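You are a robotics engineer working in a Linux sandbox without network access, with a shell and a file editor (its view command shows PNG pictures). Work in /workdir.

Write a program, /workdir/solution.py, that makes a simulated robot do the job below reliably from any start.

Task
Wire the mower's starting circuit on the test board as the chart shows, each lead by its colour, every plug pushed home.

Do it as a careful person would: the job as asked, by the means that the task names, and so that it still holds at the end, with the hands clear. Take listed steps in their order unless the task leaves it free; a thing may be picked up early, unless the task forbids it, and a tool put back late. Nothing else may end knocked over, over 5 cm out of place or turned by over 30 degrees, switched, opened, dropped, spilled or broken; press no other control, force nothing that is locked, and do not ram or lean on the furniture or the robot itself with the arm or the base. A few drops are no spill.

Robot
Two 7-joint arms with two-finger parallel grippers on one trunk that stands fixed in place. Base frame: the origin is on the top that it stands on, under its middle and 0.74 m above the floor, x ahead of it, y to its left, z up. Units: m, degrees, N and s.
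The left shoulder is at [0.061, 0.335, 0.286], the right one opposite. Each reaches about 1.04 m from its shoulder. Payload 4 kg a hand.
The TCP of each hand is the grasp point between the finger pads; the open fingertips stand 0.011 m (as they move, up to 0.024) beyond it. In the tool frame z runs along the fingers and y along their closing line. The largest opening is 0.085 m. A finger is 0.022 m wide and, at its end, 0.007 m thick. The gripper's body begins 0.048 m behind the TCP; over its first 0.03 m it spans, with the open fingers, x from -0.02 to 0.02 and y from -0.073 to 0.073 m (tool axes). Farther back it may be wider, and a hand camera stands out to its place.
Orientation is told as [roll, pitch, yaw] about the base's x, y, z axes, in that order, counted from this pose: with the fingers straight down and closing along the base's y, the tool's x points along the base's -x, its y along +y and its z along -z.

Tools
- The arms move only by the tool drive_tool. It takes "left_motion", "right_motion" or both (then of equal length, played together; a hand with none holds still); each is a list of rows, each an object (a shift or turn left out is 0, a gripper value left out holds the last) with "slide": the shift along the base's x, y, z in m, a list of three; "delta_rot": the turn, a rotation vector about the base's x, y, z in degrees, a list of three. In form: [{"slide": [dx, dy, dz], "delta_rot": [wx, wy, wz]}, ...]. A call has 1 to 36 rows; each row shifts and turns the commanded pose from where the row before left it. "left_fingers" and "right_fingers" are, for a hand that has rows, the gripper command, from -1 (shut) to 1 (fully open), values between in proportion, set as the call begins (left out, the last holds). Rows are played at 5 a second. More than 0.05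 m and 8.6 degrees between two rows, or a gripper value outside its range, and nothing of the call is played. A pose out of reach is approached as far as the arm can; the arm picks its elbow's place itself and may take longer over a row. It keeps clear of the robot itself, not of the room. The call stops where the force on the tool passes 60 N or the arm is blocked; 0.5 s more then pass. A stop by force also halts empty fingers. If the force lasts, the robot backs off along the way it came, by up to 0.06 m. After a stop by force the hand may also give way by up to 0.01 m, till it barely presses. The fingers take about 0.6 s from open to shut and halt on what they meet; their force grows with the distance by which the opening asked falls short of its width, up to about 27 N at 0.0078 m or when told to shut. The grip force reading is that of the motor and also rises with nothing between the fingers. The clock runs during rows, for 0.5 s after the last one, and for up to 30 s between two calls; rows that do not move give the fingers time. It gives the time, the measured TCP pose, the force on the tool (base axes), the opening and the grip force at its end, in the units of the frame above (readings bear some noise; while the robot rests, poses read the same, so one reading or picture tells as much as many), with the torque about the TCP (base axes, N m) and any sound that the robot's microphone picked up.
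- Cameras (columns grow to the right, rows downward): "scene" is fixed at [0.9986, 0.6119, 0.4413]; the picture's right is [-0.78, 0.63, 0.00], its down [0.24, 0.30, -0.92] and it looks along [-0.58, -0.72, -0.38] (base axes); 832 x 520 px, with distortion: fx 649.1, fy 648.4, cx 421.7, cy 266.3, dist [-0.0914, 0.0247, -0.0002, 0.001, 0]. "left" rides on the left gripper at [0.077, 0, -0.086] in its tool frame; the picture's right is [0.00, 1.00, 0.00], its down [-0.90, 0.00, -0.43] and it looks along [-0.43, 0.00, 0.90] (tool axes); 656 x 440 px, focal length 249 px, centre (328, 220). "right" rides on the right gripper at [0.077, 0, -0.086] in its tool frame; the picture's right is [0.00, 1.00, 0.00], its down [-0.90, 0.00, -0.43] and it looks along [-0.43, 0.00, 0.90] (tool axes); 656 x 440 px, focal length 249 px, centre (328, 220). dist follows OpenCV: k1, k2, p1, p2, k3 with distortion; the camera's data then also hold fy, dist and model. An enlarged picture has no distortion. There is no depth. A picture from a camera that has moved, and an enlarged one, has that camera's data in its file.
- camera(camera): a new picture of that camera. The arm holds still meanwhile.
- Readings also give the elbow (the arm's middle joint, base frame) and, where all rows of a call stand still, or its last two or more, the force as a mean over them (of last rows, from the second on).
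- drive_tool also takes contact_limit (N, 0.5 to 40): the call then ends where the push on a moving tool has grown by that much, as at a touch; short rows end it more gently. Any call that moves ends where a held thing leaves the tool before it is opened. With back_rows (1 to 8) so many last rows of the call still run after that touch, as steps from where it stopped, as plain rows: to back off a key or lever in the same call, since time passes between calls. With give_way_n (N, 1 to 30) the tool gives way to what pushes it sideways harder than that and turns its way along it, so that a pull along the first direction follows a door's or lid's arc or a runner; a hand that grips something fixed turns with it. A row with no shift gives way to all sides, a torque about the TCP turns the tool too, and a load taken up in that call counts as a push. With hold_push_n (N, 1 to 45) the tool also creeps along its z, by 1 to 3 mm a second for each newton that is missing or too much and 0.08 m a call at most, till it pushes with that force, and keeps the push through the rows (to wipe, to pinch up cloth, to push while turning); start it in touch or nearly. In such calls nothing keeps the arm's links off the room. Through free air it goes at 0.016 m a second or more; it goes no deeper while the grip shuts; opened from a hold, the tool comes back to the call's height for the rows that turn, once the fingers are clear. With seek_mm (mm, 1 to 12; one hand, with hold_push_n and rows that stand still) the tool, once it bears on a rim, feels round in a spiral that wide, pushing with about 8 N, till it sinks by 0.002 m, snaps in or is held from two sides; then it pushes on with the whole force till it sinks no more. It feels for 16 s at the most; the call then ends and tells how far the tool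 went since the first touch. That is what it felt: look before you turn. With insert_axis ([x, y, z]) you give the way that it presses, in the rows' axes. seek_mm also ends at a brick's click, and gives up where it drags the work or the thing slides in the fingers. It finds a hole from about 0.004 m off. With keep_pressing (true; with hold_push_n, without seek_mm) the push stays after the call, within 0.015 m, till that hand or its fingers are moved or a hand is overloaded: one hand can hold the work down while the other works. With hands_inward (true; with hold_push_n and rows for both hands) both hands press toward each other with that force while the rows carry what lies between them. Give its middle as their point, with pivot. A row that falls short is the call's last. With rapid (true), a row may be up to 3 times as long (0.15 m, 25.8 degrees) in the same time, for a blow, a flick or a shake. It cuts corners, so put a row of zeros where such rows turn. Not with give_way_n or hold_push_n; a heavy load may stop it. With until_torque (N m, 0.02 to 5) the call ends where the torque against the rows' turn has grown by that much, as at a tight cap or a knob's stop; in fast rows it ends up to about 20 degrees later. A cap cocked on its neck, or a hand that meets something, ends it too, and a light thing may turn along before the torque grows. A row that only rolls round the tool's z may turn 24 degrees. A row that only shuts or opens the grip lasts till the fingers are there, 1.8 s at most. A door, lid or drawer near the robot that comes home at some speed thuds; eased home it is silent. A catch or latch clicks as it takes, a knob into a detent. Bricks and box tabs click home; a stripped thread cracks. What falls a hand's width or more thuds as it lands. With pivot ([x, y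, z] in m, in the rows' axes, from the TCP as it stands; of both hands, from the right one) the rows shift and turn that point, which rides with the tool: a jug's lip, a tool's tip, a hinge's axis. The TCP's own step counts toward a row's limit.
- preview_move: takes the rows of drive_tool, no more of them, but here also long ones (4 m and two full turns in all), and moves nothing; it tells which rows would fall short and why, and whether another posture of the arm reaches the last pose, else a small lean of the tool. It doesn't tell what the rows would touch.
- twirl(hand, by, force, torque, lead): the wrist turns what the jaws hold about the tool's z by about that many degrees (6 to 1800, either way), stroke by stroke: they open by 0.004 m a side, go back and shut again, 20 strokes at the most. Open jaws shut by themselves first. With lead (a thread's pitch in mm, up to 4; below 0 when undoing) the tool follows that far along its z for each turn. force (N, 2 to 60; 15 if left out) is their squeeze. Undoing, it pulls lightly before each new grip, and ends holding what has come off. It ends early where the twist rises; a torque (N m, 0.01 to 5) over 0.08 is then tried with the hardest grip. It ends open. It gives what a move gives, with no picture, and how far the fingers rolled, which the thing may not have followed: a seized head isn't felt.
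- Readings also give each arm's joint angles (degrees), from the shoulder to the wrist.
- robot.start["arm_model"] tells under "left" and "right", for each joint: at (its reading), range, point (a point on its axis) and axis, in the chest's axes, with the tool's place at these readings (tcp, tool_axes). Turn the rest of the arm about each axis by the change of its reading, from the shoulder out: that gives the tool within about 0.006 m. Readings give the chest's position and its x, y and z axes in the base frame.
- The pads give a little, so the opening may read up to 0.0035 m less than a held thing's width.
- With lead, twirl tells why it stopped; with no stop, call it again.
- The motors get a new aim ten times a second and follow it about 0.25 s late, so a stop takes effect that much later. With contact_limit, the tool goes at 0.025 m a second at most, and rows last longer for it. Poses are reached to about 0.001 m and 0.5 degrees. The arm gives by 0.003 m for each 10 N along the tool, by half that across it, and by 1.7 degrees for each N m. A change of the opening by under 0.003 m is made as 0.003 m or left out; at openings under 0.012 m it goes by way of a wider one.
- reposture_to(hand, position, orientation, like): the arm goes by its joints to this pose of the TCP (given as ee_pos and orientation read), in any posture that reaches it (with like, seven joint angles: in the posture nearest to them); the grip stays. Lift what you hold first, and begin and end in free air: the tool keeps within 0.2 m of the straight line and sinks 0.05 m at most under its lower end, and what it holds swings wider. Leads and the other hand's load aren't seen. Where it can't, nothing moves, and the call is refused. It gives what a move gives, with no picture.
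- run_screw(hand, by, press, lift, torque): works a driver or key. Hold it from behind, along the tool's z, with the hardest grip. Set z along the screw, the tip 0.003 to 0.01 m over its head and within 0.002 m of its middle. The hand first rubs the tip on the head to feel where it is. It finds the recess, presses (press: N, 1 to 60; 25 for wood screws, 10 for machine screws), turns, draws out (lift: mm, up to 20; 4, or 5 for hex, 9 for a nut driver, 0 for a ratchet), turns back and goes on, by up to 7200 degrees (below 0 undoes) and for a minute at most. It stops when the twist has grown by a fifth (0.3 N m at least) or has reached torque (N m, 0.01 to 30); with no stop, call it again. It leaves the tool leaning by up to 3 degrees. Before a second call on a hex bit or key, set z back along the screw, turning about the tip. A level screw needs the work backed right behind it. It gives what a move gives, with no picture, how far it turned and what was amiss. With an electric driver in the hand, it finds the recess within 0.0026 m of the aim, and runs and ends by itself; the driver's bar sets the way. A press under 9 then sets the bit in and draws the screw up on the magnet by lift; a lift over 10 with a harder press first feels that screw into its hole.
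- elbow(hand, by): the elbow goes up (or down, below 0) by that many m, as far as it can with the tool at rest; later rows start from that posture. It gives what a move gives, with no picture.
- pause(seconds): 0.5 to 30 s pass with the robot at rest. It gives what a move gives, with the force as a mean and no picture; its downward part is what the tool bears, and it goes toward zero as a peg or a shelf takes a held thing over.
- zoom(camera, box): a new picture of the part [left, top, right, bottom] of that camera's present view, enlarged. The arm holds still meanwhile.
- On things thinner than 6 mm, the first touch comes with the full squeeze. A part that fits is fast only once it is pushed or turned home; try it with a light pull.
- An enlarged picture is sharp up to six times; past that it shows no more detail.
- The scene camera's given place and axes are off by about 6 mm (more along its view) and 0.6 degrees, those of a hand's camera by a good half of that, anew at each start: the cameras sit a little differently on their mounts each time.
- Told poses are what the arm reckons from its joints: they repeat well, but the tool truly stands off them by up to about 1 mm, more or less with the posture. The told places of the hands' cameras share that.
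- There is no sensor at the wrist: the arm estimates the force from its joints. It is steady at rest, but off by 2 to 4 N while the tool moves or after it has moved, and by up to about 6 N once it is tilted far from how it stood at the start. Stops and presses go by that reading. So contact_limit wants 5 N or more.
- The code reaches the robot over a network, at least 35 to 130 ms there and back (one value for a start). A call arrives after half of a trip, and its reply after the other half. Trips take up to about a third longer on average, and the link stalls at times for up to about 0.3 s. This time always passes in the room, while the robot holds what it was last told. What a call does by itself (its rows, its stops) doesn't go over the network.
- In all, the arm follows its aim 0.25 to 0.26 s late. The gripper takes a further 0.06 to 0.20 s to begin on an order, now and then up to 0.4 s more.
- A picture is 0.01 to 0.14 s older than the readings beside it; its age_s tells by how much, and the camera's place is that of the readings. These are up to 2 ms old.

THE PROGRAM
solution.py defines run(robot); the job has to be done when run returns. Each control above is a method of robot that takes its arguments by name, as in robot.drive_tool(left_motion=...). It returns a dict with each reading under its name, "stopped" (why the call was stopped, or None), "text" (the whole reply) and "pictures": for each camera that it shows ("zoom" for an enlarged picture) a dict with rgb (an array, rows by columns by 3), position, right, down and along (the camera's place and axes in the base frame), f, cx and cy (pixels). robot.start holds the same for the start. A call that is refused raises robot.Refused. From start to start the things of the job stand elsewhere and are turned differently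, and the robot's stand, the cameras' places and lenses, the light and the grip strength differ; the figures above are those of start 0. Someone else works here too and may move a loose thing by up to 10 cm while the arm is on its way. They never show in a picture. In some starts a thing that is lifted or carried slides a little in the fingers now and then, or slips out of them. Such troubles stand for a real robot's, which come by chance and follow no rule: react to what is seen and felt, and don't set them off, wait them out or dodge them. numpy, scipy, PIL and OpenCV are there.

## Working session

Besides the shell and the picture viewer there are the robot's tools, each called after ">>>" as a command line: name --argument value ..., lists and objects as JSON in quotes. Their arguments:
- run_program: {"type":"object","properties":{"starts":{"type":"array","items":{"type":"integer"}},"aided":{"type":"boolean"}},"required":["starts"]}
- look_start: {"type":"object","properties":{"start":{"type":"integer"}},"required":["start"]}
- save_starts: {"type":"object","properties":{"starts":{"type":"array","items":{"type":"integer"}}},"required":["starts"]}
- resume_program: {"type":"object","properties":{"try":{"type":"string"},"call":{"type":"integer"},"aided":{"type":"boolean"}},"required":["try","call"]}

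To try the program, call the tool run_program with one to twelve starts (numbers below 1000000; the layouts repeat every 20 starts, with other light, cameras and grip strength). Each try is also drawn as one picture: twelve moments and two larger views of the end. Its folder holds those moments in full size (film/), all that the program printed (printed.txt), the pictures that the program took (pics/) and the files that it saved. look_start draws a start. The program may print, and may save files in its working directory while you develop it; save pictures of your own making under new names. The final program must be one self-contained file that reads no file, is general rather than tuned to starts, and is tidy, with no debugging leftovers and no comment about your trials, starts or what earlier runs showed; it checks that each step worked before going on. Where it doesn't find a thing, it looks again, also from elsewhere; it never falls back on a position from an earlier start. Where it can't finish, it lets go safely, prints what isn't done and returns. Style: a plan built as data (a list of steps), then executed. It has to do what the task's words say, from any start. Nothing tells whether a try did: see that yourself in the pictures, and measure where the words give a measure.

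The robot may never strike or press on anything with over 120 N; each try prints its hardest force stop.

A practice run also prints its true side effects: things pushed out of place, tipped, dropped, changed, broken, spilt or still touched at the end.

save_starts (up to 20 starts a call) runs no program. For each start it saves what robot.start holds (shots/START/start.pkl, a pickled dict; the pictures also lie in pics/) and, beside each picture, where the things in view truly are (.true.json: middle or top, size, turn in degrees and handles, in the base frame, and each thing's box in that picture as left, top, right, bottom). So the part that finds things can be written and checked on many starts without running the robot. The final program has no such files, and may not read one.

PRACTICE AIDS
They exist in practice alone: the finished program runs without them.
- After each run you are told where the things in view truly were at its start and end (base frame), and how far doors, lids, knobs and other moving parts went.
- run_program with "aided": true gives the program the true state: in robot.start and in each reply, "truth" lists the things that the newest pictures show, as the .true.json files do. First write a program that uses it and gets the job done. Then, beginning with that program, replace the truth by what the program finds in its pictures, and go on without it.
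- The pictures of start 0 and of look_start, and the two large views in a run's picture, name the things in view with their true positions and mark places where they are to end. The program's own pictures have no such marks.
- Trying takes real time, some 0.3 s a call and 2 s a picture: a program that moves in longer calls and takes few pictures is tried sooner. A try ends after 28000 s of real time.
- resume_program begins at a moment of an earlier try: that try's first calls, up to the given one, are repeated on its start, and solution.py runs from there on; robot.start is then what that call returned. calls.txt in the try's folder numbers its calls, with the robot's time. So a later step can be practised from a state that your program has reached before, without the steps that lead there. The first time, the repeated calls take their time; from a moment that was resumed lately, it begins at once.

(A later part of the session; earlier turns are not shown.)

```bash
cd /workdir; cat src/a_model.py src/b_vision.py
```

```text
"""Wire the mower's starting circuit as its chart shows.

The leads lie flat and the sockets face up. A plug is therefore taken with the hand leaning over its
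cord, stood upright by tipping the hand the other way, lined up by the hand's camera and pushed in
till it snaps. Where the arm can't lean like that, the plug is first laid down in a better place.
Lengths are in metres, angles in radians, unless a name says otherwise.
"""
import copy
from collections import Counter, namedtuple
from contextlib import contextmanager
from functools import partial
from itertools import product

import cv2
import numpy as np
from scipy.ndimage import distance_transform_edt, map_coordinates
from scipy.optimize import least_squares
from scipy.spatial.transform import Rotation

DEG = np.pi / 180
UP = np.array([0.0, 0.0, 1.0])
HANDS = ("left", "right")

# ---------------------------------------------------------------------------------------------
# The things. Board frame: origin under the plate's middle, x to its front, y toward the solenoid.
# ---------------------------------------------------------------------------------------------

BOARD_BOXES = [  # least corner, greatest corner, material
    ((-0.105, -0.210, 0.000), (0.105, 0.210, 0.012), "wood"),
    ((-0.080, -0.193, 0.012), (-0.009, -0.079, 0.098), "dark"),
    ((-0.077, 0.030, 0.012), (-0.025, 0.168, 0.072), "brass"),
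    ((0.031, -0.193, 0.012), (0.085, -0.067, 0.052), "grey"),
    ((0.031, -0.016, 0.012), (0.085, 0.072, 0.052), "dark"),
    ((0.028, 0.072, 0.012), (0.088, 0.174, 0.074), "dark"),
    ((0.040, 0.174, 0.024), (0.076, 0.196, 0.061), "dark"),
]
SOCKETS = {
    "battery -": (-0.0521, -0.1698, 0.098), "battery +": (-0.0521, -0.1018, 0.098),
    "solenoid COIL": (-0.0567, 0.053, 0.072), "solenoid IN": (-0.0567, 0.099, 0.072),
    "solenoid OUT": (-0.0567, 0.145, 0.072),
    "switch LIGHTS": (0.0528, -0.1309, 0.052), "switch START": (0.0528, -0.0889, 0.052),
    "motor -": (0.053, 0.0059, 0.052), "motor +": (0.053, 0.0519, 0.052),
}
RING_RADIUS, BUSHING_RADIUS = 0.0073, 0.003  # round each socket's hole
LABEL_OFFSET = (0.023, 0.0, 0.00025)  # from a socket to the middle of its white label
LABEL_HALF = (0.0071, 0.0181)

# The chart is a leaning panel; places on it are (across from its middle, up from its foot).
CHART_HALF_WIDTH, CHART_HEIGHT, CHART_DEPTH, CHART_SLOPE = 0.21, 0.30, 0.193, 62 * DEG
CHART_TERMINALS = {
    "battery -": (-0.1595, 0.174), "battery +": (-0.0885, 0.174),
    "solenoid COIL": (0.072, 0.180), "solenoid IN": (0.120, 0.180), "solenoid OUT": (0.168, 0.180),
    "switch LIGHTS": (-0.120, 0.087), "switch START": (-0.076, 0.087),
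    "motor -": (0.0235, 0.087), "motor +": (0.072, 0.087),
}
CHART_FRAMES = [(-0.184, 0.157, -0.0645, 0.240), (0.047, 0.163, 0.193, 0.246),
                (-0.186, 0.019, -0.055, 0.104), (0.001, 0.019, 0.095, 0.104)]
CHART_TEXTS = [(-0.185, 0.278, 0.185, 0.292), (-0.177, 0.219, -0.072, 0.234), (0.057, 0.224, 0.183, 0.241),
               (0.054, 0.196, 0.186, 0.208), (-0.180, 0.025, -0.062, 0.039), (0.006, 0.029, 0.088, 0.036),
               (-0.139, 0.060, -0.058, 0.068), (-0.172, 0.200, -0.146, 0.205), (0.011, 0.068, 0.037, 0.073)]

COLOURS = ("yellow", "red", "blue", "black")  # in this order the fewest leads get in the hand's way
PLUG_RADIUS, PLUG_FACE, PLUG_TIP = 0.006, 0.015, 0.029  # its face and its pin's tip, from its middle
OPEN, WIDE = 0.022, 0.085  # the fingers' opening for taking a plug, and their widest
LEAD_SPARE = 0.19  # a lead is this much longer than the way between its sockets


class Trouble(Exception):
    """A step didn't work out; the message says how."""


class Stuck(Trouble):
    """A plug can't be found, or can't be handled where it is."""


class Snagged(Trouble):
    """Something has stopped an arm."""


class Askew(Trouble):
    """Seen from close by, a plug doesn't lie as the move to it supposes."""

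    def __init__(self, plug):
        super().__init__("its plug lies askew")
        self.plug = plug


# ---------------------------------------------------------------------------------------------
# Geometry
# ---------------------------------------------------------------------------------------------

def unit(v):
    return v / (np.linalg.norm(v, axis=-1, keepdims=True) + 1e-12)


def wrap(angle):
    return (angle + np.pi) % (2 * np.pi) - np.pi


def heading(angle):
    return np.stack([np.cos(angle), np.sin(angle), np.zeros_like(angle)], -1)


def bearing(v):
    return np.arctan2(v[..., 1], v[..., 0])


def spin(axis, angle):
    """Rotation matrices about the coordinate axis 0, 1 or 2."""
    angle = np.asarray(angle, float)
    i, j = (axis + 1) % 3, (axis + 2) % 3
    m = np.zeros(angle.shape + (3, 3))
    m[..., axis, axis] = 1
    m[..., i, i] = m[..., j, j] = np.cos(angle)
    m[..., j, i] = np.sin(angle)
    m[..., i, j] = -np.sin(angle)
    return m


def turned(rotation, v):
    return (rotation @ np.asarray(v, float)[..., None])[..., 0]


def transposed(rotation):
    return np.swapaxes(rotation, -1, -2)


def grid(*axes):
    """Every combination of the values, a row each."""
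    return np.stack(np.meshgrid(*axes, indexing="ij"), -1).reshape(-1, len(axes))


def span(half, step):
    n = int(round(half / step))
    return np.arange(-n, n + 1) * step


def placed(pose, points):
    """Points of a thing that stands at pose (x, y, yaw), in the base frame; poses may be many."""
    pose = np.asarray(pose, float)
    shift = np.concatenate([pose[..., :2], np.zeros_like(pose[..., :1])], -1)
    moved = np.asarray(points, float) @ transposed(spin(2, pose[..., 2]))
    return moved + (shift[..., None, :] if pose.ndim > 1 else shift)


def relative(pose, points):
    return (points - [pose[0], pose[1], 0]) @ spin(2, pose[2])


def box_distance(points, low, high):
    outside = np.maximum(np.subtract(low, points), np.subtract(points, high))
    return np.linalg.norm(np.maximum(outside, 0), axis=-1) + np.minimum(outside.max(-1), 0)


def segment_distance(points, a, b):
    t = np.clip((points - a) @ (b - a) / ((b - a) @ (b - a) + 1e-12), 0, 1)
    return np.linalg.norm(points - a - t[..., None] * (b - a), axis=-1)


def hidden_by_board(board, eye, points):
    """Which of the points the board's parts hide from the eye."""
    eye, points = relative(board, eye), relative(board, points)
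    way = points - eye
    way = np.where(np.abs(way) < 1e-9, 1e-9, way)
    hidden = np.zeros(points.shape[:-1], bool)
    for low, high, _ in BOARD_BOXES:
        a, b = (low - eye) / way, (high - eye) / way
        enter, leave = np.minimum(a, b).max(-1), np.maximum(a, b).min(-1)
        hidden |= (enter < leave) & (enter < 0.995) & (leave > 0)
    return hidden


def on_chart(across, up):
    """Places on the chart's panel in the chart's frame (origin at the middle of its foot, x to its front)."""
    across, up = np.broadcast_arrays(across, up)
    return np.stack([-up * np.cos(CHART_SLOPE), across, up * np.sin(CHART_SLOPE)], -1)


# ---------------------------------------------------------------------------------------------
# Pictures
# ---------------------------------------------------------------------------------------------

class View:
    """A picture with its camera. mount is the camera's error: a shift and a turn in its own axes."""

    def __init__(self, picture, mount=np.zeros(6)):
        self.picture, self.cover = picture, None
        self.rgb = np.asarray(picture["rgb"], np.float32)
        self.size = np.array(self.rgb.shape[1::-1])
        self.focal = np.array([picture["f"], picture.get("fy", picture["f"])])
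        self.centre = np.array([picture["cx"], picture["cy"]])
        self.radial = picture["dist"][:2] if "dist" in picture else None
        self.remount(mount)

    def remount(self, mount):
        axes = np.array([self.picture[name] for name in ("right", "down", "along")], float)
        self.mount, self.eye = mount, self.picture["position"] + mount[:3] @ axes
        self.axes = Rotation.from_rotvec(mount[3:]).as_matrix().T @ axes
        return self

    def project(self, points):
        local = (points - self.eye) @ self.axes.T
        flat = local[..., :2] / np.maximum(local[..., 2:], 1e-3)
        if self.radial is not None:
            r2 = np.minimum((flat ** 2).sum(-1, keepdims=True), 1.5)
            flat = flat * (1 + self.radial[0] * r2 + self.radial[1] * r2 ** 2)
        return flat * self.focal + self.centre

    def scale(self, point):
        """Pixels to the metre at this point."""
        return self.focal[0] / ((point - self.eye) @ self.axes[2])

    def inside(self, pixels, border=2):
        return ((pixels > border) & (pixels < self.size - border)).all(-1)

    def sample(self, image, pixels):
        """The image's values at these pixels, interpolated."""
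        flat = pixels.reshape(-1, 2).astype(np.float32) - 0.5
        count = len(flat)
        flat = np.resize(flat, (count // 4096 + 1, 4096, 2))
        values = cv2.remap(image, flat, None, cv2.INTER_LINEAR, borderMode=cv2.BORDER_REPLICATE)
        return values.reshape((-1,) + image.shape[2:])[:count].reshape(pixels.shape[:-1] + image.shape[2:])

    def shows(self, points):
        """Which points lie in the picture and not behind the robot's own parts."""
        pixels = self.project(points)
        if self.cover is None:
            return self.inside(pixels)
        return self.inside(pixels) & (self.sample(self.cover, pixels) > (points - self.eye) @ self.axes[2])

    def cover_with(self, balls):
        """Notes how far the camera sees at each pixel, with these balls (x, y, z, radius) in its way."""
        self.cover = np.full(self.rgb.shape[:2], 9, np.float32)
        depths = (balls[:, :3] - self.eye) @ self.axes[2]
        for i in np.argsort(-depths):
            if depths[i] > balls[i, 3] + 0.01:
                size = int(self.focal[0] * balls[i, 3] / depths[i] * 1.15) + 2
                cv2.circle(self.cover, tuple(int(c) for c in self.project(balls[i, :3])), size, float(depths[i]), -1)


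def blurred(image, sigma):
    return cv2.GaussianBlur(np.asarray(image, np.float32), (0, 0), sigma)


def correlation(samples, pattern):
    """Normalised correlation along the last axis."""
    return (unit(samples - samples.mean(-1, keepdims=True)) * unit(pattern - pattern.mean())).sum(-1)


def best_apart(poses, scores, count, apart=0.06):
    """The best few poses that lie apart from one another."""
    scores, best = scores.copy(), []
    while len(best) < count and scores.max() > -np.inf:
        best.append(poses[scores.argmax()])
        scores[np.linalg.norm(poses[:, :2] - best[-1][:2], axis=1) < apart] = -np.inf
    return best


# ---- the board -------------------------------------------------------------------------------

LOOKS = {  # brightness, yellowness
    "table": (0.8, 0.0), "wood": (0.8, 0.55), "dark": (0.0, 0.0), "brass": (0.8, 1.0), "grey": (0.6, -0.1)}


def board_surface(step):
    """Points on the board's parts and on the table round it, with how they look."""
    points, looks = [], []
    for low, high, material in [((-0.135, -0.24, -0.001), (0.135, 0.24, 0.0), "table")] + BOARD_BOXES:
        ticks = [np.linspace(a, b, 2 * max(1, round((b - a) / step)) + 1)[1::2] for a, b in zip(low, high)]
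        faces = [(2, high[2])]
        if high[2] > 0.02:
            faces += [(axis, side[axis]) for axis in (0, 1) for side in (low, high)]
        for axis, level in faces:
            face = grid(*[[level] if i == axis else ticks[i] for i in range(3)])
            points.append(face)
            looks += [LOOKS[material]] * len(face)
    return np.concatenate(points), np.array(looks)


def guess_board(view, count=4):
    """Likely poses of the board in a picture from afar, the best first, each with its score."""
    _, green, blue = np.moveaxis(view.rgb, -1, 0)
    maps = np.dstack([np.minimum(np.log(view.rgb.max(-1) + 15), np.log(np.median(view.rgb.max(-1)) + 15)),
                      (green - blue) / (green + blue + 20)])

    def scores(poses, near, step, blur):
        points, looks = board_surface(step)
        seen = ~hidden_by_board(near, view.eye, placed(near, points))
        image, result = blurred(maps, blur), []
        for some in np.array_split(poses, len(poses) // 2000 + 1):
            values = view.sample(image, view.project(placed(some, points[seen])))
            result.append(sum(correlation(values[..., i], looks[seen, i]) for i in (0, 1)) / 2)
        return np.concatenate(result)

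    middle = view.eye - view.axes[2] * view.eye[2] / view.axes[2, 2]
    poses = grid(np.arange(-0.1, 0.95, 0.02), span(1.1, 0.02), span(30 * DEG, 10 * DEG))
    poses = poses[view.inside(view.project(poses * [1, 1, 0]), 40)]
    poses = poses[np.linalg.norm(poses[:, :2] - middle[:2], axis=1) < 0.45]
    guesses = []
    for pose in best_apart(poses, scores(poses, [middle[0], middle[1], 0], 0.028, 5), count, 0.12):
        for shift, turn, blur in ((0.006, 2.5 * DEG, 2.5), (0.002, 0.8 * DEG, 1.5)):
            near = pose + grid(span(4 * shift, shift), span(4 * shift, shift), span(3 * turn, turn))
            score = scores(near, pose, 0.012, blur)
            pose = near[score.argmax()]
        guesses.append((score.max(), pose))
    return sorted(guesses, key=lambda guess: -guess[0])


def label_edges(sockets=SOCKETS):
    """Points on the edges of the sockets' labels and their outward normals, in the board's frame."""
    outline = [(side, along, side, 0) for side in (-1, 1) for along in np.linspace(-0.85, 0.85, 8)]
    outline += [(along, side, 0, side) for side in (-1, 1) for along in np.linspace(-0.7, 0.7, 6)]
    outline = np.array(outline)
    flat = np.zeros((len(outline), 1))
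    points = [np.add(SOCKETS[name], LABEL_OFFSET) + np.c_[outline[:, :2] * LABEL_HALF, flat] for name in sockets]
    return np.concatenate(points), np.tile(np.c_[outline[:, 2:], flat], (len(points), 1))


def match_labels(view, poses, reach, sockets=SOCKETS):
    """Of these board poses, the one whose labels lie best on white patches, and a score up to 1."""
    points, normals = label_edges(sockets)
    seen = view.shows(placed(poses.mean(0), points))
    if seen.sum() < 12:
        return poses.mean(0), 0.0
    points, normals = points[seen], normals[seen]
    scale = view.focal[0] / np.linalg.norm(placed(poses.mean(0), points.mean(0)) - view.eye)
    white = np.log(blurred(view.rgb[..., 2], max(0.6, 0.3 * reach * scale)) + 15)
    scores = []
    for some in np.array_split(poses, len(poses) // 2000 + 1):
        inner, outer = (view.sample(white, view.project(placed(some, points + side * reach * normals)))
                        for side in (-1, 1))
        scores.append(np.clip((inner - outer) / 0.3, -1, 1).mean(-1))
    scores = np.concatenate(scores)
    return poses[scores.argmax()], scores.max()


def match_board(view, guess):
    """The board's pose in a picture from above, up to a hand's width from the guess, and a score up to 1."""
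    poses = guess + grid(span(0.1, 0.005), span(0.13, 0.005), span(21 * DEG, 1.5 * DEG))
    return match_near(view, match_labels(view, poses, 0.004)[0], turn=1.5 * DEG)


def match_near(view, board, sockets=SOCKETS, turn=0.0):
    """The pose near this one at which the board's labels lie best in the picture, and a score up to 1.
    A camera's place is least sure along its view, so it is moved along that to where they fit best."""
    fits = []
    for mount in view.mount + np.outer(span(0.02, 0.005), np.eye(6)[2]):
        pose = board
        for half, step, reach in ((0.0165, 0.0015, 0.002), (0.0016, 0.0004, 0.001)):
            poses = pose + grid(span(half, step), span(half, step), span(turn, 0.5 * DEG))
            pose, score = match_labels(view.remount(mount), poses, reach, sockets)
        fits.append((score, pose, mount))
    score, pose, mount = max(fits, key=lambda fit: fit[0])
    view.remount(mount)
    return pose, score


def trace_edges(view, image, points, normals, reach, least):
    """Seeks, across each edge, where the image falls most steeply going outward.
    Gives which edges were found, their pixels and their normals in the picture."""
    pixels = view.project(points)
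    along = unit(view.project(points + 1e-3 * np.cross(UP, normals)) - pixels)
    across = along[:, ::-1] * [1, -1]
    scale = ((view.project(points + 1e-3 * normals) - pixels) * across).sum(-1) / 1e-3
    across *= np.sign(scale)[:, None]
    offsets = np.maximum(np.abs(scale) * reach, 1.5)[:, None] * np.linspace(-1, 1, 61)
    line = pixels[:, None] + offsets[..., None] * across[:, None]
    fall = view.sample(image, line - 0.7 * across[:, None]) - view.sample(image, line + 0.7 * across[:, None])
    peak, rows = fall.argmax(1), np.arange(len(points))
    weight = np.maximum(fall - 0.6 * fall[rows, peak][:, None], 0)
    weight *= np.abs(offsets - offsets[rows, peak][:, None]) < 2
    offset = (weight * offsets).sum(1) / (weight.sum(1) + 1e-9)
    found = (peak > 0) & (peak < 60) & (fall[rows, peak] > least) & view.shows(points)
    return found, pixels + offset[:, None] * across, across


def measure_labels(view, board, reach=0.0015, sockets=SOCKETS):
    """The label edges that the picture shows: their board points, pixels and normals."""
    points, normals = label_edges(sockets)
    world = placed(board, points)
    found, pixels, across = trace_edges(view, blurred(view.rgb[..., 2], 0.7), world,
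                                        normals @ spin(2, board[2]).T, reach, 6)
    found &= ~hidden_by_board(board, view.eye, world)
    return points[found], pixels[found], across[found]


def calibrate(board, mounts, stations):
    """The board's pose and both cameras' mounts that fit best what was seen from the stations, and the
    typical miss in pixels. A station is a hand and its pictures from one place, each with its label edges."""
    def residuals(x):
        slack = x[15:].reshape(-1, 6)  # the arm stands a little off its told pose at each station
        misses = [x[3:15] / np.tile([0.004] * 3 + [0.008] * 3, 2), (slack / ([0.0004] * 3 + [0.001] * 3)).ravel()]
        for (hand, pictures), error in zip(stations, slack):
            mount = x[3:15].reshape(2, 6)[HANDS.index(hand)] + error
            for view, (points, pixels, across) in pictures:
                miss = ((view.remount(mount).project(placed(x[:3], points)) - pixels) * across).sum(-1)
                misses.append(miss / (1 + (miss / 0.7) ** 2) ** 0.25)
        return np.concatenate(misses)

    x = np.r_[board, mounts["left"], mounts["right"], np.zeros(6 * len(stations))]
    fit = least_squares(residuals, x, x_scale=1e-3, max_nfev=30)
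    residuals(fit.x)
    return fit.x[:3], dict(zip(HANDS, fit.x[3:15].reshape(2, 6))), np.median(np.abs(fit.fun))


def find_socket(view, hole):
    """Where the picture shows a socket, with its ring and its bushing, near this hole; and a score up to 1."""
    image, outward = blurred(np.log(view.rgb + 20), 0.8), heading(np.arange(48) * 7.5 * DEG)
    rim = view.project(hole + BUSHING_RADIUS * outward)
    across = unit(np.roll(rim, 1, 0) - np.roll(rim, -1, 0))[:, ::-1] * [1, -1]
    across *= np.sign((across * (rim - rim.mean(0))).sum()) * view.scale(hole)
    sight, seen = unit(hole - view.eye), hole
    for reach, step in ((0.0036, 0.0003), (0.0003, 0.0001)):
        centres = seen + grid(span(reach, step), span(reach, step)) @ np.linalg.svd(sight[None])[2][1:]
        pixels = view.project(centres[:, None] + RING_RADIUS * outward)
        inner, ring, outer = (view.sample(image, pixels + side * 0.001 * across) for side in (-1, 0, 1))
        steps = np.linalg.norm([ring - inner, ring - outer, inner - outer], axis=-1)
        ridge = np.maximum(np.minimum(steps[0], steps[1]) - 0.5 * steps[2], 0)
        pixels = view.project(centres[:, None] + BUSHING_RADIUS * outward)
        inner, outer = (view.sample(image[..., 2], pixels + side * 0.0003 * across) for side in (-1, 1))
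        scores = (np.tanh(ridge / 0.6) + np.tanh((inner - outer) / 0.3)).mean(1) / 2
        seen = centres[scores.argmax()]
    return seen, scores.max()


# ---- the chart -------------------------------------------------------------------------------

def chart_pattern(step):
    """The chart's print without its wires, dark on light, as an image whose rows go up the panel."""
    fine = 0.001
    image = np.ones((round(CHART_HEIGHT / fine), round(2 * CHART_HALF_WIDTH / fine)), np.float32)

    def at(across, up):
        return round((across + CHART_HALF_WIDTH) / fine), round(up / fine)

    for frame in CHART_FRAMES:
        cv2.rectangle(image, at(*frame[:2]), at(*frame[2:]), 0.85, -1)
        cv2.rectangle(image, at(*frame[:2]), at(*frame[2:]), 0.2, 1)
    for text in CHART_TEXTS:
        cv2.rectangle(image, at(*text[:2]), at(*text[2:]), 0.5, -1)
    for terminal in CHART_TERMINALS.values():
        cv2.circle(image, at(*terminal), 7, 1.0, -1)
        cv2.circle(image, at(*terminal), 7, 0.2, 2)
    return cv2.resize(image, None, fx=fine / step, fy=fine / step, interpolation=cv2.INTER_AREA)


def find_chart(view, near, reach, turn, step):
    """The chart's pose within reach (ahead, aside) and turn of the pose near, and a score up to 1."""
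    def ink(image):
        image = np.log(image + 0.05)
        return np.clip(blurred(image, 0.7) - blurred(image, 0.016 / step), -0.25, 0.1)

    pattern = chart_pattern(step)
    rows, columns = pattern.shape
    pattern = ink(pattern)[2:-2, 2:-2]
    distance = np.linalg.norm(placed(near, on_chart(0.0, CHART_HEIGHT / 2)) - view.eye)
    grey = blurred(view.rgb.mean(-1) / 255, max(0.5, 0.3 * step * view.focal[0] / distance))
    aside, slack = round(reach[1] / step), 3
    across = (np.arange(2 - aside, columns + aside - 2) + 0.5) * step - CHART_HALF_WIDTH
    up = (np.arange(2 - slack, rows + slack - 2) + 0.5) * step
    panel = on_chart(across[None], up[:, None])
    best = (-1.0, near)
    for ahead, yaw in grid(span(reach[0], 3 * step), span(turn, 14 * step)):
        pose = np.r_[placed(near, [ahead, 0, 0])[:2], near[2] + yaw]
        points = placed(pose, panel)
        image = ink(view.sample(grey, view.project(points))) * view.shows(points)
        image += 0.01 * np.sin(np.arange(image.size, dtype=np.float32) ** 2).reshape(image.shape)
        _, score, _, (column, _) = cv2.minMaxLoc(cv2.matchTemplate(image, pattern, cv2.TM_CCOEFF_NORMED))
        if score > best[0]:
            best = (score, np.r_[placed(pose, [0, (column - aside) * step, 0])[:2], pose[2]])
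    return best[1], best[0]


def read_chart(view, chart):
    """The colour of the wire at each terminal that the picture shows clearly (None for no wire)."""
    step, half, slack = 0.001, 10, 12
    ticks = np.arange(-half, half + 1)
    ring = np.exp(-((np.hypot(ticks[None], ticks[:, None]) - 7) / 1.2) ** 2).astype(np.float32)
    ticks = np.arange(-half - slack, half + slack + 1) * step
    colours = {}
    for name, (across, up) in CHART_TERMINALS.items():
        def seen(right, above):
            return view.sample(view.rgb, view.project(placed(chart, on_chart(across + right, up + above))))

        darkness = -np.log(seen(ticks[None], ticks[:, None]).mean(-1) + 10)
        _, score, _, spot = cv2.minMaxLoc(cv2.matchTemplate(darkness, ring, cv2.TM_CCOEFF_NORMED))
        if score < 0.5:
            continue
        across, up = across + (spot[0] - slack) * step, up + (spot[1] - slack) * step
        stub = np.linspace(0.0105, 0.0145, 5) * np.sign(0.135 - up)  # wires leave toward the chart's middle
        if not view.shows(placed(chart, on_chart(across + np.array([[-0.008], [0.008]]), up + stub))).all():
            continue
        paper = np.median(seen(np.array([[-0.008], [0.008]]), stub[None]).reshape(-1, 3), 0)
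        red, green, blue = np.median(seen(0.0, stub), 0) / (paper + 1)
        if min(red, green, blue) > 0.8:
            colours[name] = None
        elif abs(red - blue) < 0.25:
            colours[name] = "black"
        elif blue > red:
            colours[name] = "blue"
        else:
            colours[name] = "yellow" if green - blue > red - green else "red"
    return colours
```

```bash
cd /workdir; cat src/b_vision2.py src/c_arm.py
```

```text
# ---- the table and the plugs -----------------------------------------------------------------

Plug = namedtuple("Plug", "score middle axis")  # the axis points to the pin


def likeness(rgb, colour):
    """How much each pixel looks like a lead of this colour; only differences between pixels mean anything."""
    red, green, blue = np.moveaxis(np.log(rgb + 8), -1, 0)
    return {"red": red - np.maximum(green, blue), "yellow": np.minimum(red, green) - blue,
            "blue": blue - np.maximum(red, green - 0.4), "black": -np.maximum(red, np.maximum(green, blue))}[colour]


def cord_gauge(view, colour, place, slack):
    """A function that tells how plainly the picture shows a cord of this colour within slack of points near the place."""
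    scale = view.scale(place)
    shrink = min(2500 / scale, 1)
    own = likeness(cv2.resize(blurred(view.rgb, 0.6 / shrink), None, fx=shrink, fy=shrink), colour)
    own = own if colour == "black" else np.maximum(own, 0.2)

    def disc(width):
        return cv2.getStructuringElement(cv2.MORPH_ELLIPSE, (2 * round(width / 2 * shrink * scale) + 1,) * 2)

    thin = cv2.morphologyEx(own, cv2.MORPH_OPEN, disc(0.0024)) - cv2.morphologyEx(own, cv2.MORPH_OPEN, disc(0.0085))
    thin = cv2.dilate(thin, disc(2 * slack))
    return lambda points: view.sample(thin, view.project(points) * shrink)


def trace_cord(views, colour, plug, board):
    """Follows the cord behind this plug. Gives its pieces that the pictures show plainly, each as if it were a plug."""
    gauges, random = [cord_gauge(view, colour, plug.middle, 0.0005) for view in views], np.random.default_rng(0)

    def support(points):
        return np.array([np.where(view.shows(points) & ~hidden_by_board(board, view.eye, points), np.tanh(gauge(points) / 0.25), 0.3)
                         for view, gauge in zip(views, gauges)])

    paths, scores = plug.middle - np.outer([0.016, 0.021], plug.axis)[None], np.zeros(1)
    for _ in range(22):
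        paths, scores = (np.repeat(rows, 6000 // len(rows), 0) for rows in (paths, scores))
        bends = random.uniform(0.05, 0.5, (len(paths), 1)) * random.normal(size=(len(paths), 3))
        points = paths[:, -1] + 0.005 * unit(unit(paths[:, -1] - paths[:, -2]) + bends)
        sunk = np.min([points[:, 2]] + [box_distance(relative(board, points), *box[:2]) for box in BOARD_BOXES], 0) < 0
        scores = scores + np.log(0.1 + support(points)).sum(0) - 2 * (bends ** 2).sum(1) - 5 * sunk
        best = np.argsort(-scores)[:300]
        paths, scores = np.concatenate([paths, points[:, None]], 1)[best], scores[best]
    path, shown = paths[0], np.sort(support(paths[0]), 0)
    plain = (shown[0] > 0.2) & (shown[-2] > 0.5)
    dev_trace(views, path, shown)
    return [Plug(1, path[i], unit(path[i - 2] - path[i + 2])) for i in range(5, len(path) - 2, 3) if plain[i - 2:i + 3].mean() > 0.7]


def raster(board, low, high, step):
    """Points where a plug's axis would lie, on the table or the board, between two corners in the
    board's frame; rows go along x, columns along y."""
    xs, ys = np.arange(low[0], high[0], step), np.arange(low[1], high[1], step)
    points = grid(xs, ys, [PLUG_RADIUS])
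    for least, greatest, _ in BOARD_BOXES:
        points[box_distance(points[:, :2], least[:2], greatest[:2]) < 0, 2] = greatest[2] + PLUG_RADIUS
    return placed(board, points).reshape(len(xs), len(ys), 3)


def plug_evidence(image):
    """For a plug lying at each pixel with its pin down the rows: how well all its parts show, up to 1. A pixel is
    a millimetre; the layers are log red, green and blue, the likeness to the plug's colour and its lead over others."""
    def at(layer, along, aside=0):
        return np.roll(layer, (-along, -aside), (0, 1))

    def mean(layer, first, last, width=1):
        return at(cv2.blur(layer, (width, last - first + 1)), (first + last + 1) // 2)

    def best(layer, width, length=1):
        return cv2.dilate(layer, np.ones((length, width)))

    def sides(layer, aside):
        return (at(layer, 0, aside) + at(layer, 0, -aside)) / 2

    def some(amount, scale):
        return np.tanh(np.maximum(amount, 0) / scale)

    def ridge(layer, aside):
        return layer - np.maximum(at(layer, 0, aside), at(layer, 0, -aside))

    def step(along, aside):
        return some(np.sqrt(sum((at(layer, along, aside) - at(layer, -along, -aside)) ** 2 for layer in image[:3])), 0.5)

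    red, own, purity = image[0], image[3], image[4]
    metal = some(np.maximum(ridge(red, 3), 0.5 * ridge(-red, 3)), 0.25)
    cord, edge = some(ridge(own, 5), 0.2), step(0, 1)
    flank, body = best(mean(edge, -10, 13), 3), mean(own, -10, 13, 3)
    parts = [  # weight, evidence
        (4, mean(metal, 18, 26)),  # the pin
        (2, some(mean(own, 10, 14) - mean(own, 18, 23), 0.5)),
        (3, 1 - mean(best(metal, 3), 33, 39)),  # nothing beyond its tip
        (6, 1 - sides(mean(edge, 20, 30), 6)),  # nothing beside it
        (5, at(best(mean(step(1, 0), 0, 0, 11), 1, 3), 15)),  # the body's face
        (2, some(mean(best(own, 7), 11, 14) - sides(mean(own, 18, 22, 3), 5), 0.3)),
        (4, np.sqrt(at(flank, 0, 6) * at(flank, 0, -6))),  # its flanks
        (2, some(best(body, 9) - sides(body, 11), 0.4)),  # its colour
        (5, some(mean(purity, -10, 13, 7) - 0.3, 0.4)),
        (4, best(mean(cord, -30, -22), 5)),  # the cord
        (4, mean(best(cord, 13), -44, -32))]
    return np.exp(sum(weight * np.log(0.1 + 0.9 * evidence) for weight, evidence in parts) / 20)


def spot_plugs(view, colour, points, allowed, count):
    """Plugs that seem to lie at the allowed points of a millimetre raster, the best first."""
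    rgb = blurred(view.sample(blurred(view.rgb, max(0.3, 0.0004 * view.scale(points.mean((0, 1))))), view.project(points)), 0.5)
    foreign = np.max([likeness(rgb, name) for name in COLOURS if name not in (colour, "black")], 0)
    own = likeness(rgb, colour)
    layers = [*np.moveaxis(np.log(rgb + 12), -1, 0), own, 1.5 - 2 * foreign if colour == "black" else own - foreign]
    size, side = rgb.shape[1::-1], int(np.hypot(*rgb.shape[:2]))
    scores, yaws = np.zeros(rgb.shape[:2], np.float32), np.zeros(rgb.shape[:2])
    for yaw in range(0, 360, 6):
        turn = cv2.getRotationMatrix2D(np.divide(size, 2), -yaw, 1)
        turn[:, 2] += np.subtract(side, size) / 2
        image = [cv2.warpAffine(layer, turn, (side, side), borderMode=cv2.BORDER_REPLICATE) for layer in layers]
        score = cv2.warpAffine(plug_evidence(image), turn, size, flags=cv2.INTER_LINEAR | cv2.WARP_INVERSE_MAP)
        yaws[score > scores], scores = yaw * DEG, np.maximum(score, scores)
    rows = np.dstack([points, yaws + bearing(points[1, 0] - points[0, 0]), scores * (allowed & view.shows(points))]).reshape(-1, 5)
    return [Plug(row[4], row[:3], heading(row[3])) for row in best_apart(rows, rows[:, 4], count, 0.011)]


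def plug_outline(slant):
    """Points on the outline of a plug whose axis makes an angle of this cosine with the line of sight, as rows:
    along the axis, aside, toward the eye, the outward normal's share along and aside, and whether it is coloured."""
    rows = [(along, PLUG_RADIUS, 0, 0, 1, 1) for along in (-0.0105, -0.0088, -0.0055, -0.0025, *np.arange(0.001, 0.0145, 0.0019))]
    rows += [(along, 0.004 + (along + 0.013) * 0.156, 0, 0, 1, 1) for along in (-0.0145, -0.0162, -0.018, -0.0198)]
    rows += [(along, 0.0017, 0, 0, 1, 0) for along in (0.0175, 0.0195, 0.0215, 0.0235, 0.0255)]
    for end, along, radius, angles in ((1, PLUG_FACE, 0.0059, (25, 42, 55, 66)), (-1, -0.0123, 0.0057, (20, 33))):
        for angle in np.radians(angles):
            rows.append((along, radius * np.cos(angle), end * np.sign(slant) * radius * np.sin(angle),
                         end * np.sin(angle), abs(slant) * np.cos(angle), 1))
    rows += [(PLUG_TIP - 0.0003, 0.0004, 0.0006 * np.sign(slant), 1, 0, 0)]
    rows = np.array(rows)
    lengthwise = np.sqrt(1 - slant ** 2)  # what lies before or behind the body doesn't stand out
    seen_at, bulge = rows[:, 0] * lengthwise, abs(slant) * np.sqrt(np.maximum(PLUG_RADIUS ** 2 - rows[:, 1] ** 2, 0))
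    rows = rows[(rows[:, 1] > 0.0041) | (rows[:, 3] != 0) | (seen_at > PLUG_FACE * lengthwise + bulge + 0.0005)
                | (seen_at < -0.012 * lengthwise - bulge)]
    return np.concatenate([rows, rows * [1, -1, 1, 1, -1, 1]]).T


class PlugImage:
    """Tells how plugs of one colour, in poses near the expected one, fit the edges in a picture."""

    def __init__(self, view, colour, expected):
        self.view, self.outline = view, plug_outline(unit(expected.middle - view.eye) @ expected.axis)
        self.scale = view.scale(expected.middle)
        self.image, self.blurs = np.dstack([np.log(view.rgb + 12), likeness(view.rgb, colour)]), {}

    def edges(self, middles, axes):
        """The pixels on the plugs' outlines and the outward normals there."""
        view, (along, aside, toward, ahead, outward, _) = self.view, self.outline[..., None]
        side = unit(np.cross(axes, middles - view.eye))[:, None]
        points = middles[:, None] + along * axes[:, None] + aside * side + toward * np.cross(axes[:, None], side)
        pixels = view.project(points)
        sideways = unit(view.project(points + 1e-3 * side) - pixels)
        forward = unit(view.project(points + 1e-3 * axes[:, None]) - pixels)
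        return pixels, unit(ahead * forward + outward * sideways)

    def contrast(self, pixels, normals, reach):
        """How much the picture looks like the plug's edge at these pixels, across reach pixels to each side."""
        if reach not in self.blurs:
            self.blurs[reach] = blurred(self.image, 0.6 * reach)
        inner, outer = (self.view.sample(self.blurs[reach], pixels + side * reach * normals) for side in (-1, 1))
        edge = np.linalg.norm((inner - outer)[..., :3], axis=-1) / np.sqrt(3)
        return np.where(self.outline[5], (inner - outer)[..., 3] + 0.3 * edge, 2 * edge) * self.view.inside(pixels, reach)

    def scores(self, middles, axes, probe):
        """Scores up to 1 from the contrast across the outlines, taken probe metres to each side."""
        contrast = self.contrast(*self.edges(middles, axes), round(max(probe * self.scale, 1.0), 1))
        return (contrast / (np.abs(contrast) + 0.35)).mean(-1)

    def trace(self, middle, axis):
        """Where the edges near this plug's outline lie exactly: pixels, normals and how far to trust each."""
        pixels, normals = (part[0] for part in self.edges(middle[None], axis[None]))
        offsets = np.linspace(-1, 1, 41)[:, None] * max(2.5, 0.0005 * self.scale)
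        contrast = self.contrast(pixels + offsets[..., None] * normals, normals, 1.2)
        peak, height = contrast.argmax(0), contrast.max(0)
        weight = np.maximum(contrast - 0.6 * height, 0) * (np.abs(offsets - offsets[peak, 0]) < 2)
        offset = (weight * offsets).sum(0) / (weight.sum(0) + 1e-9)
        trust = np.clip(height / 0.3 - 0.3, 0, 1) * (peak > 0) * (peak < 40)
        return pixels + offset[:, None] * normals, normals, trust


def fit_plug(views, colour, expected, frame, spread):
    """The plug near the expected one that fits the pictures best, with a score up to 1. spread tells how
    far it may be off: along the frame's three axes, and turned toward its second and third."""
    images, random = [PlugImage(view, colour, expected) for view in views], np.random.default_rng(0)
    mean, cover = np.zeros(5), np.eye(5)

    def plugs(x):
        x = np.atleast_2d(x) * spread
        return expected.middle + x[:, :3] @ frame.T, unit(expected.axis + x[:, 3:] @ frame[:, 1:].T)

    def sunk(x):
        """How many millimetres the plugs would reach into the table."""
        middles, axes = plugs(x)
        return 1000 * np.maximum(PLUG_RADIUS - 0.001 + 0.013 * np.abs(axes[:, 2]) - middles[:, 2], 0)

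    def scores(x, probe):
        return np.mean([image.scores(*plugs(x), probe) for image in images], 0) - 0.005 * sunk(x) ** 2

    def residuals(x):
        misses = np.concatenate([((image.edges(*plugs(x))[0][0] - pixels) * normals).sum(-1) * trust / 0.8
                                 for image, (pixels, normals, trust) in zip(images, traces)])
        return np.r_[x, sunk(x), misses / (1 + misses ** 2) ** 0.35]

    for probe in np.repeat([0.0012, 0.0005], 4):
        tries = random.multivariate_normal(mean, cover, 400)
        elite = tries[np.argsort(0.004 * (tries ** 2).sum(1) - scores(tries, probe))[:32]]
        mean, cover = elite.mean(0), 1.5 * np.cov(elite.T) + 0.1 * cover
    for _ in range(2):
        traces = [image.trace(*(part[0] for part in plugs(mean))) for image in images]
        mean = least_squares(residuals, mean, max_nfev=12).x
    return Plug(scores(mean, 0.0006)[0], *(part[0] for part in plugs(mean)))


PLUG_ARCS = np.array([  # how far along a plug and round it, radius, and how surely an edge shows there or doesn't
    (0.015, 0, 0.0059, 2), (-0.001, 0, 0.006, 0.7), (-0.004, 0, 0.006, 0.7), (-0.007, 0, 0.006, 0.7),
    (-0.012, 0, 0.006, 1.5), (-0.013, 0, 0.005, 1), (-0.013, 0, 0.004, 1), (-0.021, 0, 0.0027, 1),
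    (-0.021, 0, 0.002, 0.5), (0.003, 0, 0.006, -1), (0.007, 0, 0.006, -1), (0.011, 0, 0.006, -1),
    (-0.0098, 0, 0.006, -1), (-0.0157, 0, 0.0036, -1), (-0.0183, 0, 0.0031, -1),
    (-0.013, 95, 0.005, 0.6), (-0.013, -95, 0.005, 0.6), (-0.021, 95, 0.0027, 0.4), (-0.021, -95, 0.0027, 0.4)])


def fit_held(view, colour, expected, side):
    """The plug between fingers that close along side, as its rings show near the expected one; with a score,
    which is over 1 for a clear fit."""
    image, random = np.dstack([np.log(view.rgb + 12), likeness(view.rgb, colour)]), np.random.default_rng(0)
    near = np.cross(expected.axis, side)
    near *= np.sign(near @ (view.eye - expected.middle))
    sight = unit(np.cross(side, np.cross(expected.middle - view.eye, side)))
    frame, scale = np.array([sight, np.cross(side, sight), side]), view.scale(expected.middle)
    along, around, radius, weights = PLUG_ARCS.T[..., None, None]
    arc = DEG * (around + np.where(around, 38, 54) * np.linspace(-1, 1, 15)[:, None])
    from_behind = np.clip(2 * unit(expected.middle - view.eye) @ expected.axis - 0.6, 0, 1)
    weights = weights * np.where(around, from_behind, 1) / (15 + 3.3 * from_behind)
    onward = view.project(expected.middle + 0.01 * expected.axis) - view.project(expected.middle)

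    def plugs(x):
        """Middles, axes and directions to the near side, for shifts along the frame and turns in the fingers."""
        cos, sin = np.cos(x[:, 3:]), np.sin(x[:, 3:])
        return expected.middle + x[:, :3] @ frame, cos * expected.axis + sin * near, cos * near - sin * expected.axis

    def merits(x, blur):
        middles, axes, nears = (part[:, None, None] for part in plugs(x))
        pixels = view.project(middles + along * axes + radius * (np.cos(arc) * nears + np.sin(arc) * side))
        normals = unit(np.gradient(pixels, axis=2))[..., ::-1] * [-1, 1]
< truncated lines 248-255 >
...5, 0.0025, 0.0008, 6 * DEG]) ** 2).sum(1))

    tries, finds = grid([0], span(0.006, 0.0002), [0], span(18 * DEG, 0.75 * DEG)), []
    for row in best_apart(np.c_[tries[:, 1], 0.018 * tries[:, 3], tries], merits(tries, 0.00017), 6, 0.0007):
        x = row[2:]
        for size, blur in ((1, 0.00014), (0.6, 0.0001), (0.4, 0.00007), (0.2, 0.00007)):
            others = np.r_[[x], x + size * random.normal(size=(250, 4)) * [0.002, 0.0002, 0.0005, 0.8 * DEG]]
            merit = merits(others, blur)
            x = others[merit.argmax()]
        finds.append((merit.max(), *x))
    score, *x = max(finds)
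    return Plug(score, *(part[0] for part in plugs(np.array([x]))[:2]))


def spot_near(view, colour, board, place, reach, count):
    """Plugs that seem to lie within reach of the place, the best first."""
    near = relative(board, place)[:2]
    points = raster(board, near - reach - 0.046, near + reach + 0.046, 0.001)
    return spot_plugs(view, colour, points, np.linalg.norm((points - place)[..., :2], axis=-1) < reach, count)


def hovering(plug):
    """How high the plug is over where it would rest on the table."""
    sine = -plug.axis[2]
    return plug.middle[2] - max(PLUG_RADIUS + 0.014 * abs(sine), PLUG_TIP * sine + 0.0015)


def fit_lying(views, colour, board, expected):
    """The plug that lies near the expected one in these pictures, or None. Its distance is told less
    surely by the pictures than by the table that it rests on."""
    spotted = [plug for view in views for plug in spot_near(view, colour, board, expected.middle, 0.012, 1)
               if plug.axis @ expected.axis > 0.85 and plug.score > 0.56]
    loose, flat = (0.004, 0.0015, 0.003, 0.1, 0.12), (0.004, 0.0005, 0.0004, 0.08, 0.02)
    plugs = [fit_plug(views, colour, plug, spin(2, bearing(plug.axis)), spread)
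             for plug, spread in [*product(spotted, (loose, flat)), (expected, loose)]]
    plug = max(plugs, key=lambda plug: plug.score - 5 * np.linalg.norm(plug.middle - expected.middle)
               - 20 * np.clip(hovering(plug), 0.0007, 0.004))
    note("close", [round(float(p.score), 2) for p in spotted], round(plug.score, 2), 1000 * (plug.middle - expected.middle))
    if plug.score < (0.22 if spotted else 0.5):
        return None
    sight, error = plug.middle - views[-1].eye, hovering(plug) - np.clip(hovering(plug), -0.0007, 0.0007)
    return plug._replace(middle=plug.middle - (abs(error) < 0.005) * error * sight / sight[2])


def plug_ends(plug):
    return plug.middle + np.outer([-0.022, PLUG_TIP], plug.axis)


class Table:
    """A map of where the table was last seen bare."""

    CORNER, STEP = np.array([0.45, 0.75]), 0.003

    def __init__(self, board):
        self.board, self.points = board, raster(board, -self.CORNER, self.CORNER, self.STEP)
        self.points[..., 2] = 0
        self.bare = np.zeros(self.points.shape[:2], bool)
        self.leads = {colour: self.bare.copy() for colour in COLOURS}

    def update(self, view, seen):
        """Takes in a picture from above; seen tells at which of the map's points nothing stands in its way."""
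        rgb = view.sample(blurred(view.rgb, 0.6), view.project(self.points))
        logs = np.log(rgb + 8)
        tint = logs[..., [0, 2]] - logs[..., 1:2]
        grey = seen & (np.abs(tint[..., 0] - tint[..., 1]) < 0.45)
        if grey.sum() < 500:
            return
        tint -= np.median(tint[grey], 0)
        rough = cv2.morphologyEx(logs[..., 1], cv2.MORPH_GRADIENT, np.ones((3, 3))) > 0.35
        plain = (np.abs(tint[..., 0] - tint[..., 1]) < 0.45) & (np.abs(tint) < 0.33).all(-1)
        self.bare[seen] = (plain & ~rough)[seen]
        for colour in COLOURS:
            thin = cv2.morphologyEx(likeness(rgb, colour), cv2.MORPH_TOPHAT, np.ones((7, 7))) > 0.3
            if colour == "black":
                thin &= np.abs(tint).max(-1) < 0.33
            self.leads[colour][seen] = (distance_transform_edt(~thin) <= 2)[seen]

    def joined(self, free):
        """The parts of this free area that reach to the board."""
        _, parts = cv2.connectedComponents(cv2.erode(free.astype(np.uint8), np.ones((3, 3))))
        beside_board = np.unique(parts[box_distance(relative(self.board, self.points), *BOARD_BOXES[0][:2]) < 0.06])
        return np.isin(parts, beside_board[beside_board > 0])

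    def depth_in(self, area, points):
        """How far inside this area of the map each point lies."""
        cells = (relative(self.board, points)[..., :2] + self.CORNER) / self.STEP
        return map_coordinates(distance_transform_edt(np.pad(area, 1)), np.moveaxis(cells, -1, 0) + 1, order=1) * self.STEP

    def free_round(self, points, colour):
        """How far from each point the table is bare, but for the lead of this colour."""
        return self.depth_in(self.joined(self.bare | self.leads[colour]), points) + self.STEP

    def inland(self, points):
        """How far each point lies from the table's edges."""
        top = self.joined(cv2.morphologyEx(self.bare.astype(np.uint8), cv2.MORPH_OPEN, np.ones((9, 9))))
        hull = cv2.convexHull(cv2.findNonZero(top.astype(np.uint8)))
        return self.depth_in(cv2.fillConvexPoly(np.zeros(self.bare.shape, np.uint8), hull, 1), points)
# ---------------------------------------------------------------------------------------------
# The arms and the room they move in
# ---------------------------------------------------------------------------------------------

SWIVELS = span(75 * DEG, 15 * DEG)  # the elbow's places round the line from shoulder to wrist
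JOINT_WEIGHTS = np.array([1.0, 1.0, 0.7, 1.0, 0.5, 0.7, 0.3])
REST = np.radians([70, 15, 0, 70, 0, 95, 0])  # high up and out to the arm's own side
FINGERTIP, PAD_HALF = np.array([0.0, 0.0, 0.024]), 0.011
DOWNWARD = np.diag([1.0, -1.0, -1.0])  # the tool's axes with the fingers down and the camera toward x


def hand_balls(opening):
    """Balls that fill the hand, as rows of x, y, z and radius in the tool's frame."""
    gap = opening / 2
    paired = [(0.007, gap + 0.004, 0.019, 0.005), (-0.007, gap + 0.004, 0.019, 0.005),
              (0, gap + 0.003, 0.003, 0.012), (0, gap + 0.004, -0.012, 0.013), (0, gap + 0.016, -0.032, 0.019),
              (0, 0.049, -0.058, 0.02), (0, 0.051, -0.08, 0.02), (0, 0.02, -0.07, 0.025), (0, 0.02, -0.095, 0.027),
              (0.057, 0.03, -0.158, 0.026)]
    single = [(-0.043, 0, -0.095, 0.02), (-0.043, 0, -0.115, 0.02), (0.05, 0, -0.11, 0.02), (0.081, 0, -0.102, 0.023),
              (0.057, 0, -0.158, 0.026), (0, 0, -0.125, 0.044), (0, 0, -0.16, 0.048), (0, 0, -0.21, 0.052),
              (0, 0, -0.26, 0.052), (0, 0, -0.31, 0.056)]
    return np.concatenate([paired, np.multiply(paired, [1, -1, 1, 1]), single])


def carried(position, rotation, points):
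    """Points of the tool's frame in the base frame, for one or many poses of the tool."""
    return position[..., None, :] + points @ transposed(rotation)


def crowding(clearance, wanted):
    """The cost of having less clearance than wanted; none at all is ruled out."""
    return np.where(clearance < 0, np.inf, (np.maximum(wanted - clearance, 0) / wanted) ** 2)


def cheapest(costs, count):
    """The indices of the few least costs that are finite."""
    order = np.argsort(costs)[:count]
    return order[np.isfinite(costs[order])]


class Arm:
    """An arm's joints, from the robot's own model."""

    def __init__(self, start, hand):
        model, chest, middle = start["arm_model"][hand], np.array(start["chest axes"]), start["chest position"]
        self.at, self.limits = np.radians(model["at"]), np.radians(model["range"]).T
        self.limits[0, 3] = 12 * DEG  # an arm stretched further can't be steered
        self.pivots, self.axes = model["point"] @ chest + middle, unit(model["axis"] @ chest)
        self.tcp, self.tool = model["tcp"] @ chest + middle, (model["tool_axes"] @ chest).T
        tcp, _, pivots, axes = self.forward(np.zeros(7))
        self.signs = np.sign(axes.sum(1))
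        self.shoulder = np.r_[pivots[0, :2], pivots[1, 2]]
        self.upper, self.fore, self.wrist = np.diff(np.r_[pivots[1::2, 2], tcp[2]])
        self.offsets = np.diff(pivots[[0, 2, 4], 1])
        self.rest = REST * self.signs * [np.sign(self.shoulder[1]), 1, 1, 1, 1, 1, 1]

    def forward(self, joints):
        """The tool's position and rotation and the joints' pivots and axes at these joint angles."""
        rotation, shift, pivots, axes = np.eye(3), np.zeros(joints.shape[:-1] + (3,)), [], []
        for i in range(7):
            pivots.append(rotation @ self.pivots[i] + shift)
            axes.append(rotation @ self.axes[i] + 0 * shift)
            turn = Rotation.from_rotvec(np.reshape(joints[..., i] - self.at[i], (-1, 1)) * self.axes[i])
            rotation = rotation @ turn.as_matrix().reshape(joints.shape[:-1] + (3, 3))
            shift = pivots[-1] - rotation @ self.pivots[i]
        return rotation @ self.tcp + shift, rotation @ self.tool, np.stack(pivots, -2), np.stack(axes, -2)

    def postures(self, position, rotation):
        """For each tool pose, the joint angles, elbow and wrist for every swivel and both flips of the wrist."""
        aim = way = (position - self.wrist * rotation[..., 2] - self.shoulder)[..., None, :]
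        for _ in range(3):
            reach = np.linalg.norm(way, axis=-1, keepdims=True)
            along = way / reach
            above = unit(UP - along * along[..., 2:])
            outward = np.cos(SWIVELS)[:, None] * above + np.sin(SWIVELS)[:, None] * np.cross(along, above)
            cosine = np.clip((self.upper ** 2 + reach ** 2 - self.fore ** 2) / (2 * self.upper * reach), -1, 1)
            upper = cosine * along + np.sqrt(1 - cosine ** 2) * outward
            side = np.where((upper * aim)[..., :2].sum(-1) < 0, -1, 1)
            angles = [bearing(upper * side[..., None]), side * np.arccos(np.clip(upper[..., 2], -1, 1))]
            first = spin(2, angles[0]) @ spin(1, angles[1])
            fore = turned(transposed(first), unit(way - self.upper * upper))
            angles += [bearing(fore), np.arccos(fore[..., 2])]
            second = first @ spin(2, angles[2]) @ spin(1, angles[3])
            way = aim - self.offsets[0] * first[..., 1] - self.offsets[1] * second[..., 1]
        rest = transposed(second) @ (rotation * [-1, -1, 1])[..., None, :, :]
        angles += [bearing(rest[..., 2]), np.arccos(np.clip(rest[..., 2, 2], -1, 1)),
                   np.arctan2(rest[..., 2, 1], -rest[..., 2, 0])]
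        joints = np.stack(angles, -1)
        flipped = wrap(joints * [1, 1, 1, 1, 1, -1, 1] + [0, 0, 0, 0, np.pi, 0, np.pi])
        joints = np.concatenate([joints, flipped], -2) * self.signs
        return joints, self.shoulder + self.upper * upper, self.shoulder + aim

    def strain(self, joints):
        """The cost of joint angles near their limits."""
        margin = np.minimum(joints - self.limits[0], self.limits[1] - joints)
        return crowding(margin - 3 * DEG, 15 * DEG).sum(-1)

    def capsules(self, joints):
        """The arm above its shoulder as capsules: one end, the other, radius."""
        tcp, _, pivots, _ = self.forward(joints)
        return [(pivots[1], pivots[3], 0.06), (pivots[3], pivots[5], 0.06), (pivots[5], tcp, 0.1)]


class Room:
    """What the arms have to keep clear of."""

    def __init__(self, arms):
        self.board = self.chart = None
        self.plugged = set()  # the sockets that hold a plug
        self.posts = [(arm.shoulder * [1, 1, 0], arm.shoulder, 0.05) for arm in arms.values()]
        self.posts += [(np.zeros(3), np.array([-0.2, 0, 1.0]), 0.035), (np.zeros(3), np.array([0.04, 0, 0.08]), 0.05)]
        self.arms = {hand: arm.capsules(arm.rest) for hand, arm in arms.items()}

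    def socket(self, name):
        return placed(self.board, SOCKETS[name])

    def tall_things(self, points, hand, own_base=True):
        """The distance from the robot's other parts, from the chart and from the unseen room behind the robot."""
        posts = [post for name, post in zip(HANDS + (None, None), self.posts) if own_base or name != hand]
        posts += self.arms[other(hand)]
        distance = np.min([segment_distance(points, a, b) - radius for a, b, radius in posts], 0)
        distance = np.minimum(distance, box_distance(points, (-9, -9, -9), (-0.07, 9, 0.27)))
        if self.chart is not None:
            local = relative(self.chart, points)
            top = CHART_HEIGHT * np.sin(CHART_SLOPE)
            body = box_distance(local, (-CHART_DEPTH, -CHART_HALF_WIDTH, -9), (0, CHART_HALF_WIDTH, top))
            face = local[..., 0] * np.sin(CHART_SLOPE) + local[..., 2] * np.cos(CHART_SLOPE)
            distance = np.minimum(distance, np.maximum(body, face) - 0.005)
        return distance

    def in_sight(self, view, hand, points):
        """Which of the points the picture shows with neither the board, the chart nor the robot before them."""
        seen = view.shows(points)
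        shown = points[seen]
        sights = shown + np.array([0, 0.04, 0.1, 0.2, 0.35, 0.5, 0.65])[:, None, None] * (view.eye - shown)
        seen[seen] = ~hidden_by_board(self.board, view.eye, shown) & (self.tall_things(sights, hand) > 0).all(0)
        return seen

    def low_things(self, points):
        """The distance from the board and the plugs in it, with the rise of their cords."""
        distance = np.full(points.shape[:-1], 0.05)
        if self.board is not None:
            local = relative(self.board, points)
            near = (np.abs(local) < [0.2, 0.3, 0.26]).all(-1)
            local = local[near]
            distances = [box_distance(local, low, high) for low, high, _ in BOARD_BOXES]
            for name in self.plugged:
                foot = np.array(SOCKETS[name])
                distances.append(segment_distance(local, foot, foot + UP * 0.055) - 0.007)
            distance[near] = np.minimum(np.min(distances, 0), 0.05)
        return distance

    def hand_cost(self, hand, position, rotation, balls, wanted=0.015):
        """The cost of the hand's nearness to things, at each of the tool's poses."""
        centres, radii = carried(position, rotation, balls[:, :3]), balls[:, 3]
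        low = np.minimum(self.low_things(centres), np.where(radii > 0.015, centres[..., 2], 1)) - radii
        low = np.where(low + radii < 0.05, low, 1)
        tall = self.tall_things(centres, hand) - radii
        return crowding(low.min(-1), wanted) + crowding(tall.min(-1), 0.04)

    def link_cost(self, hand, shoulder, elbow, wrist):
        """The cost of the upper arm's and the forearm's nearness to things."""
        points = [shoulder + t * (elbow - shoulder) for t in (0.6, 1.0)]
        points += [elbow + t * (wrist - elbow) for t in (0.25, 0.5, 0.75)]
        points = np.stack(points, -2)
        clearance = np.minimum(self.tall_things(points, hand, own_base=False), points[..., 2] - 0.15)
        return crowding(clearance.min(-1) - 0.055, 0.05)


def other(hand):
    return HANDS[1 - HANDS.index(hand)]
```

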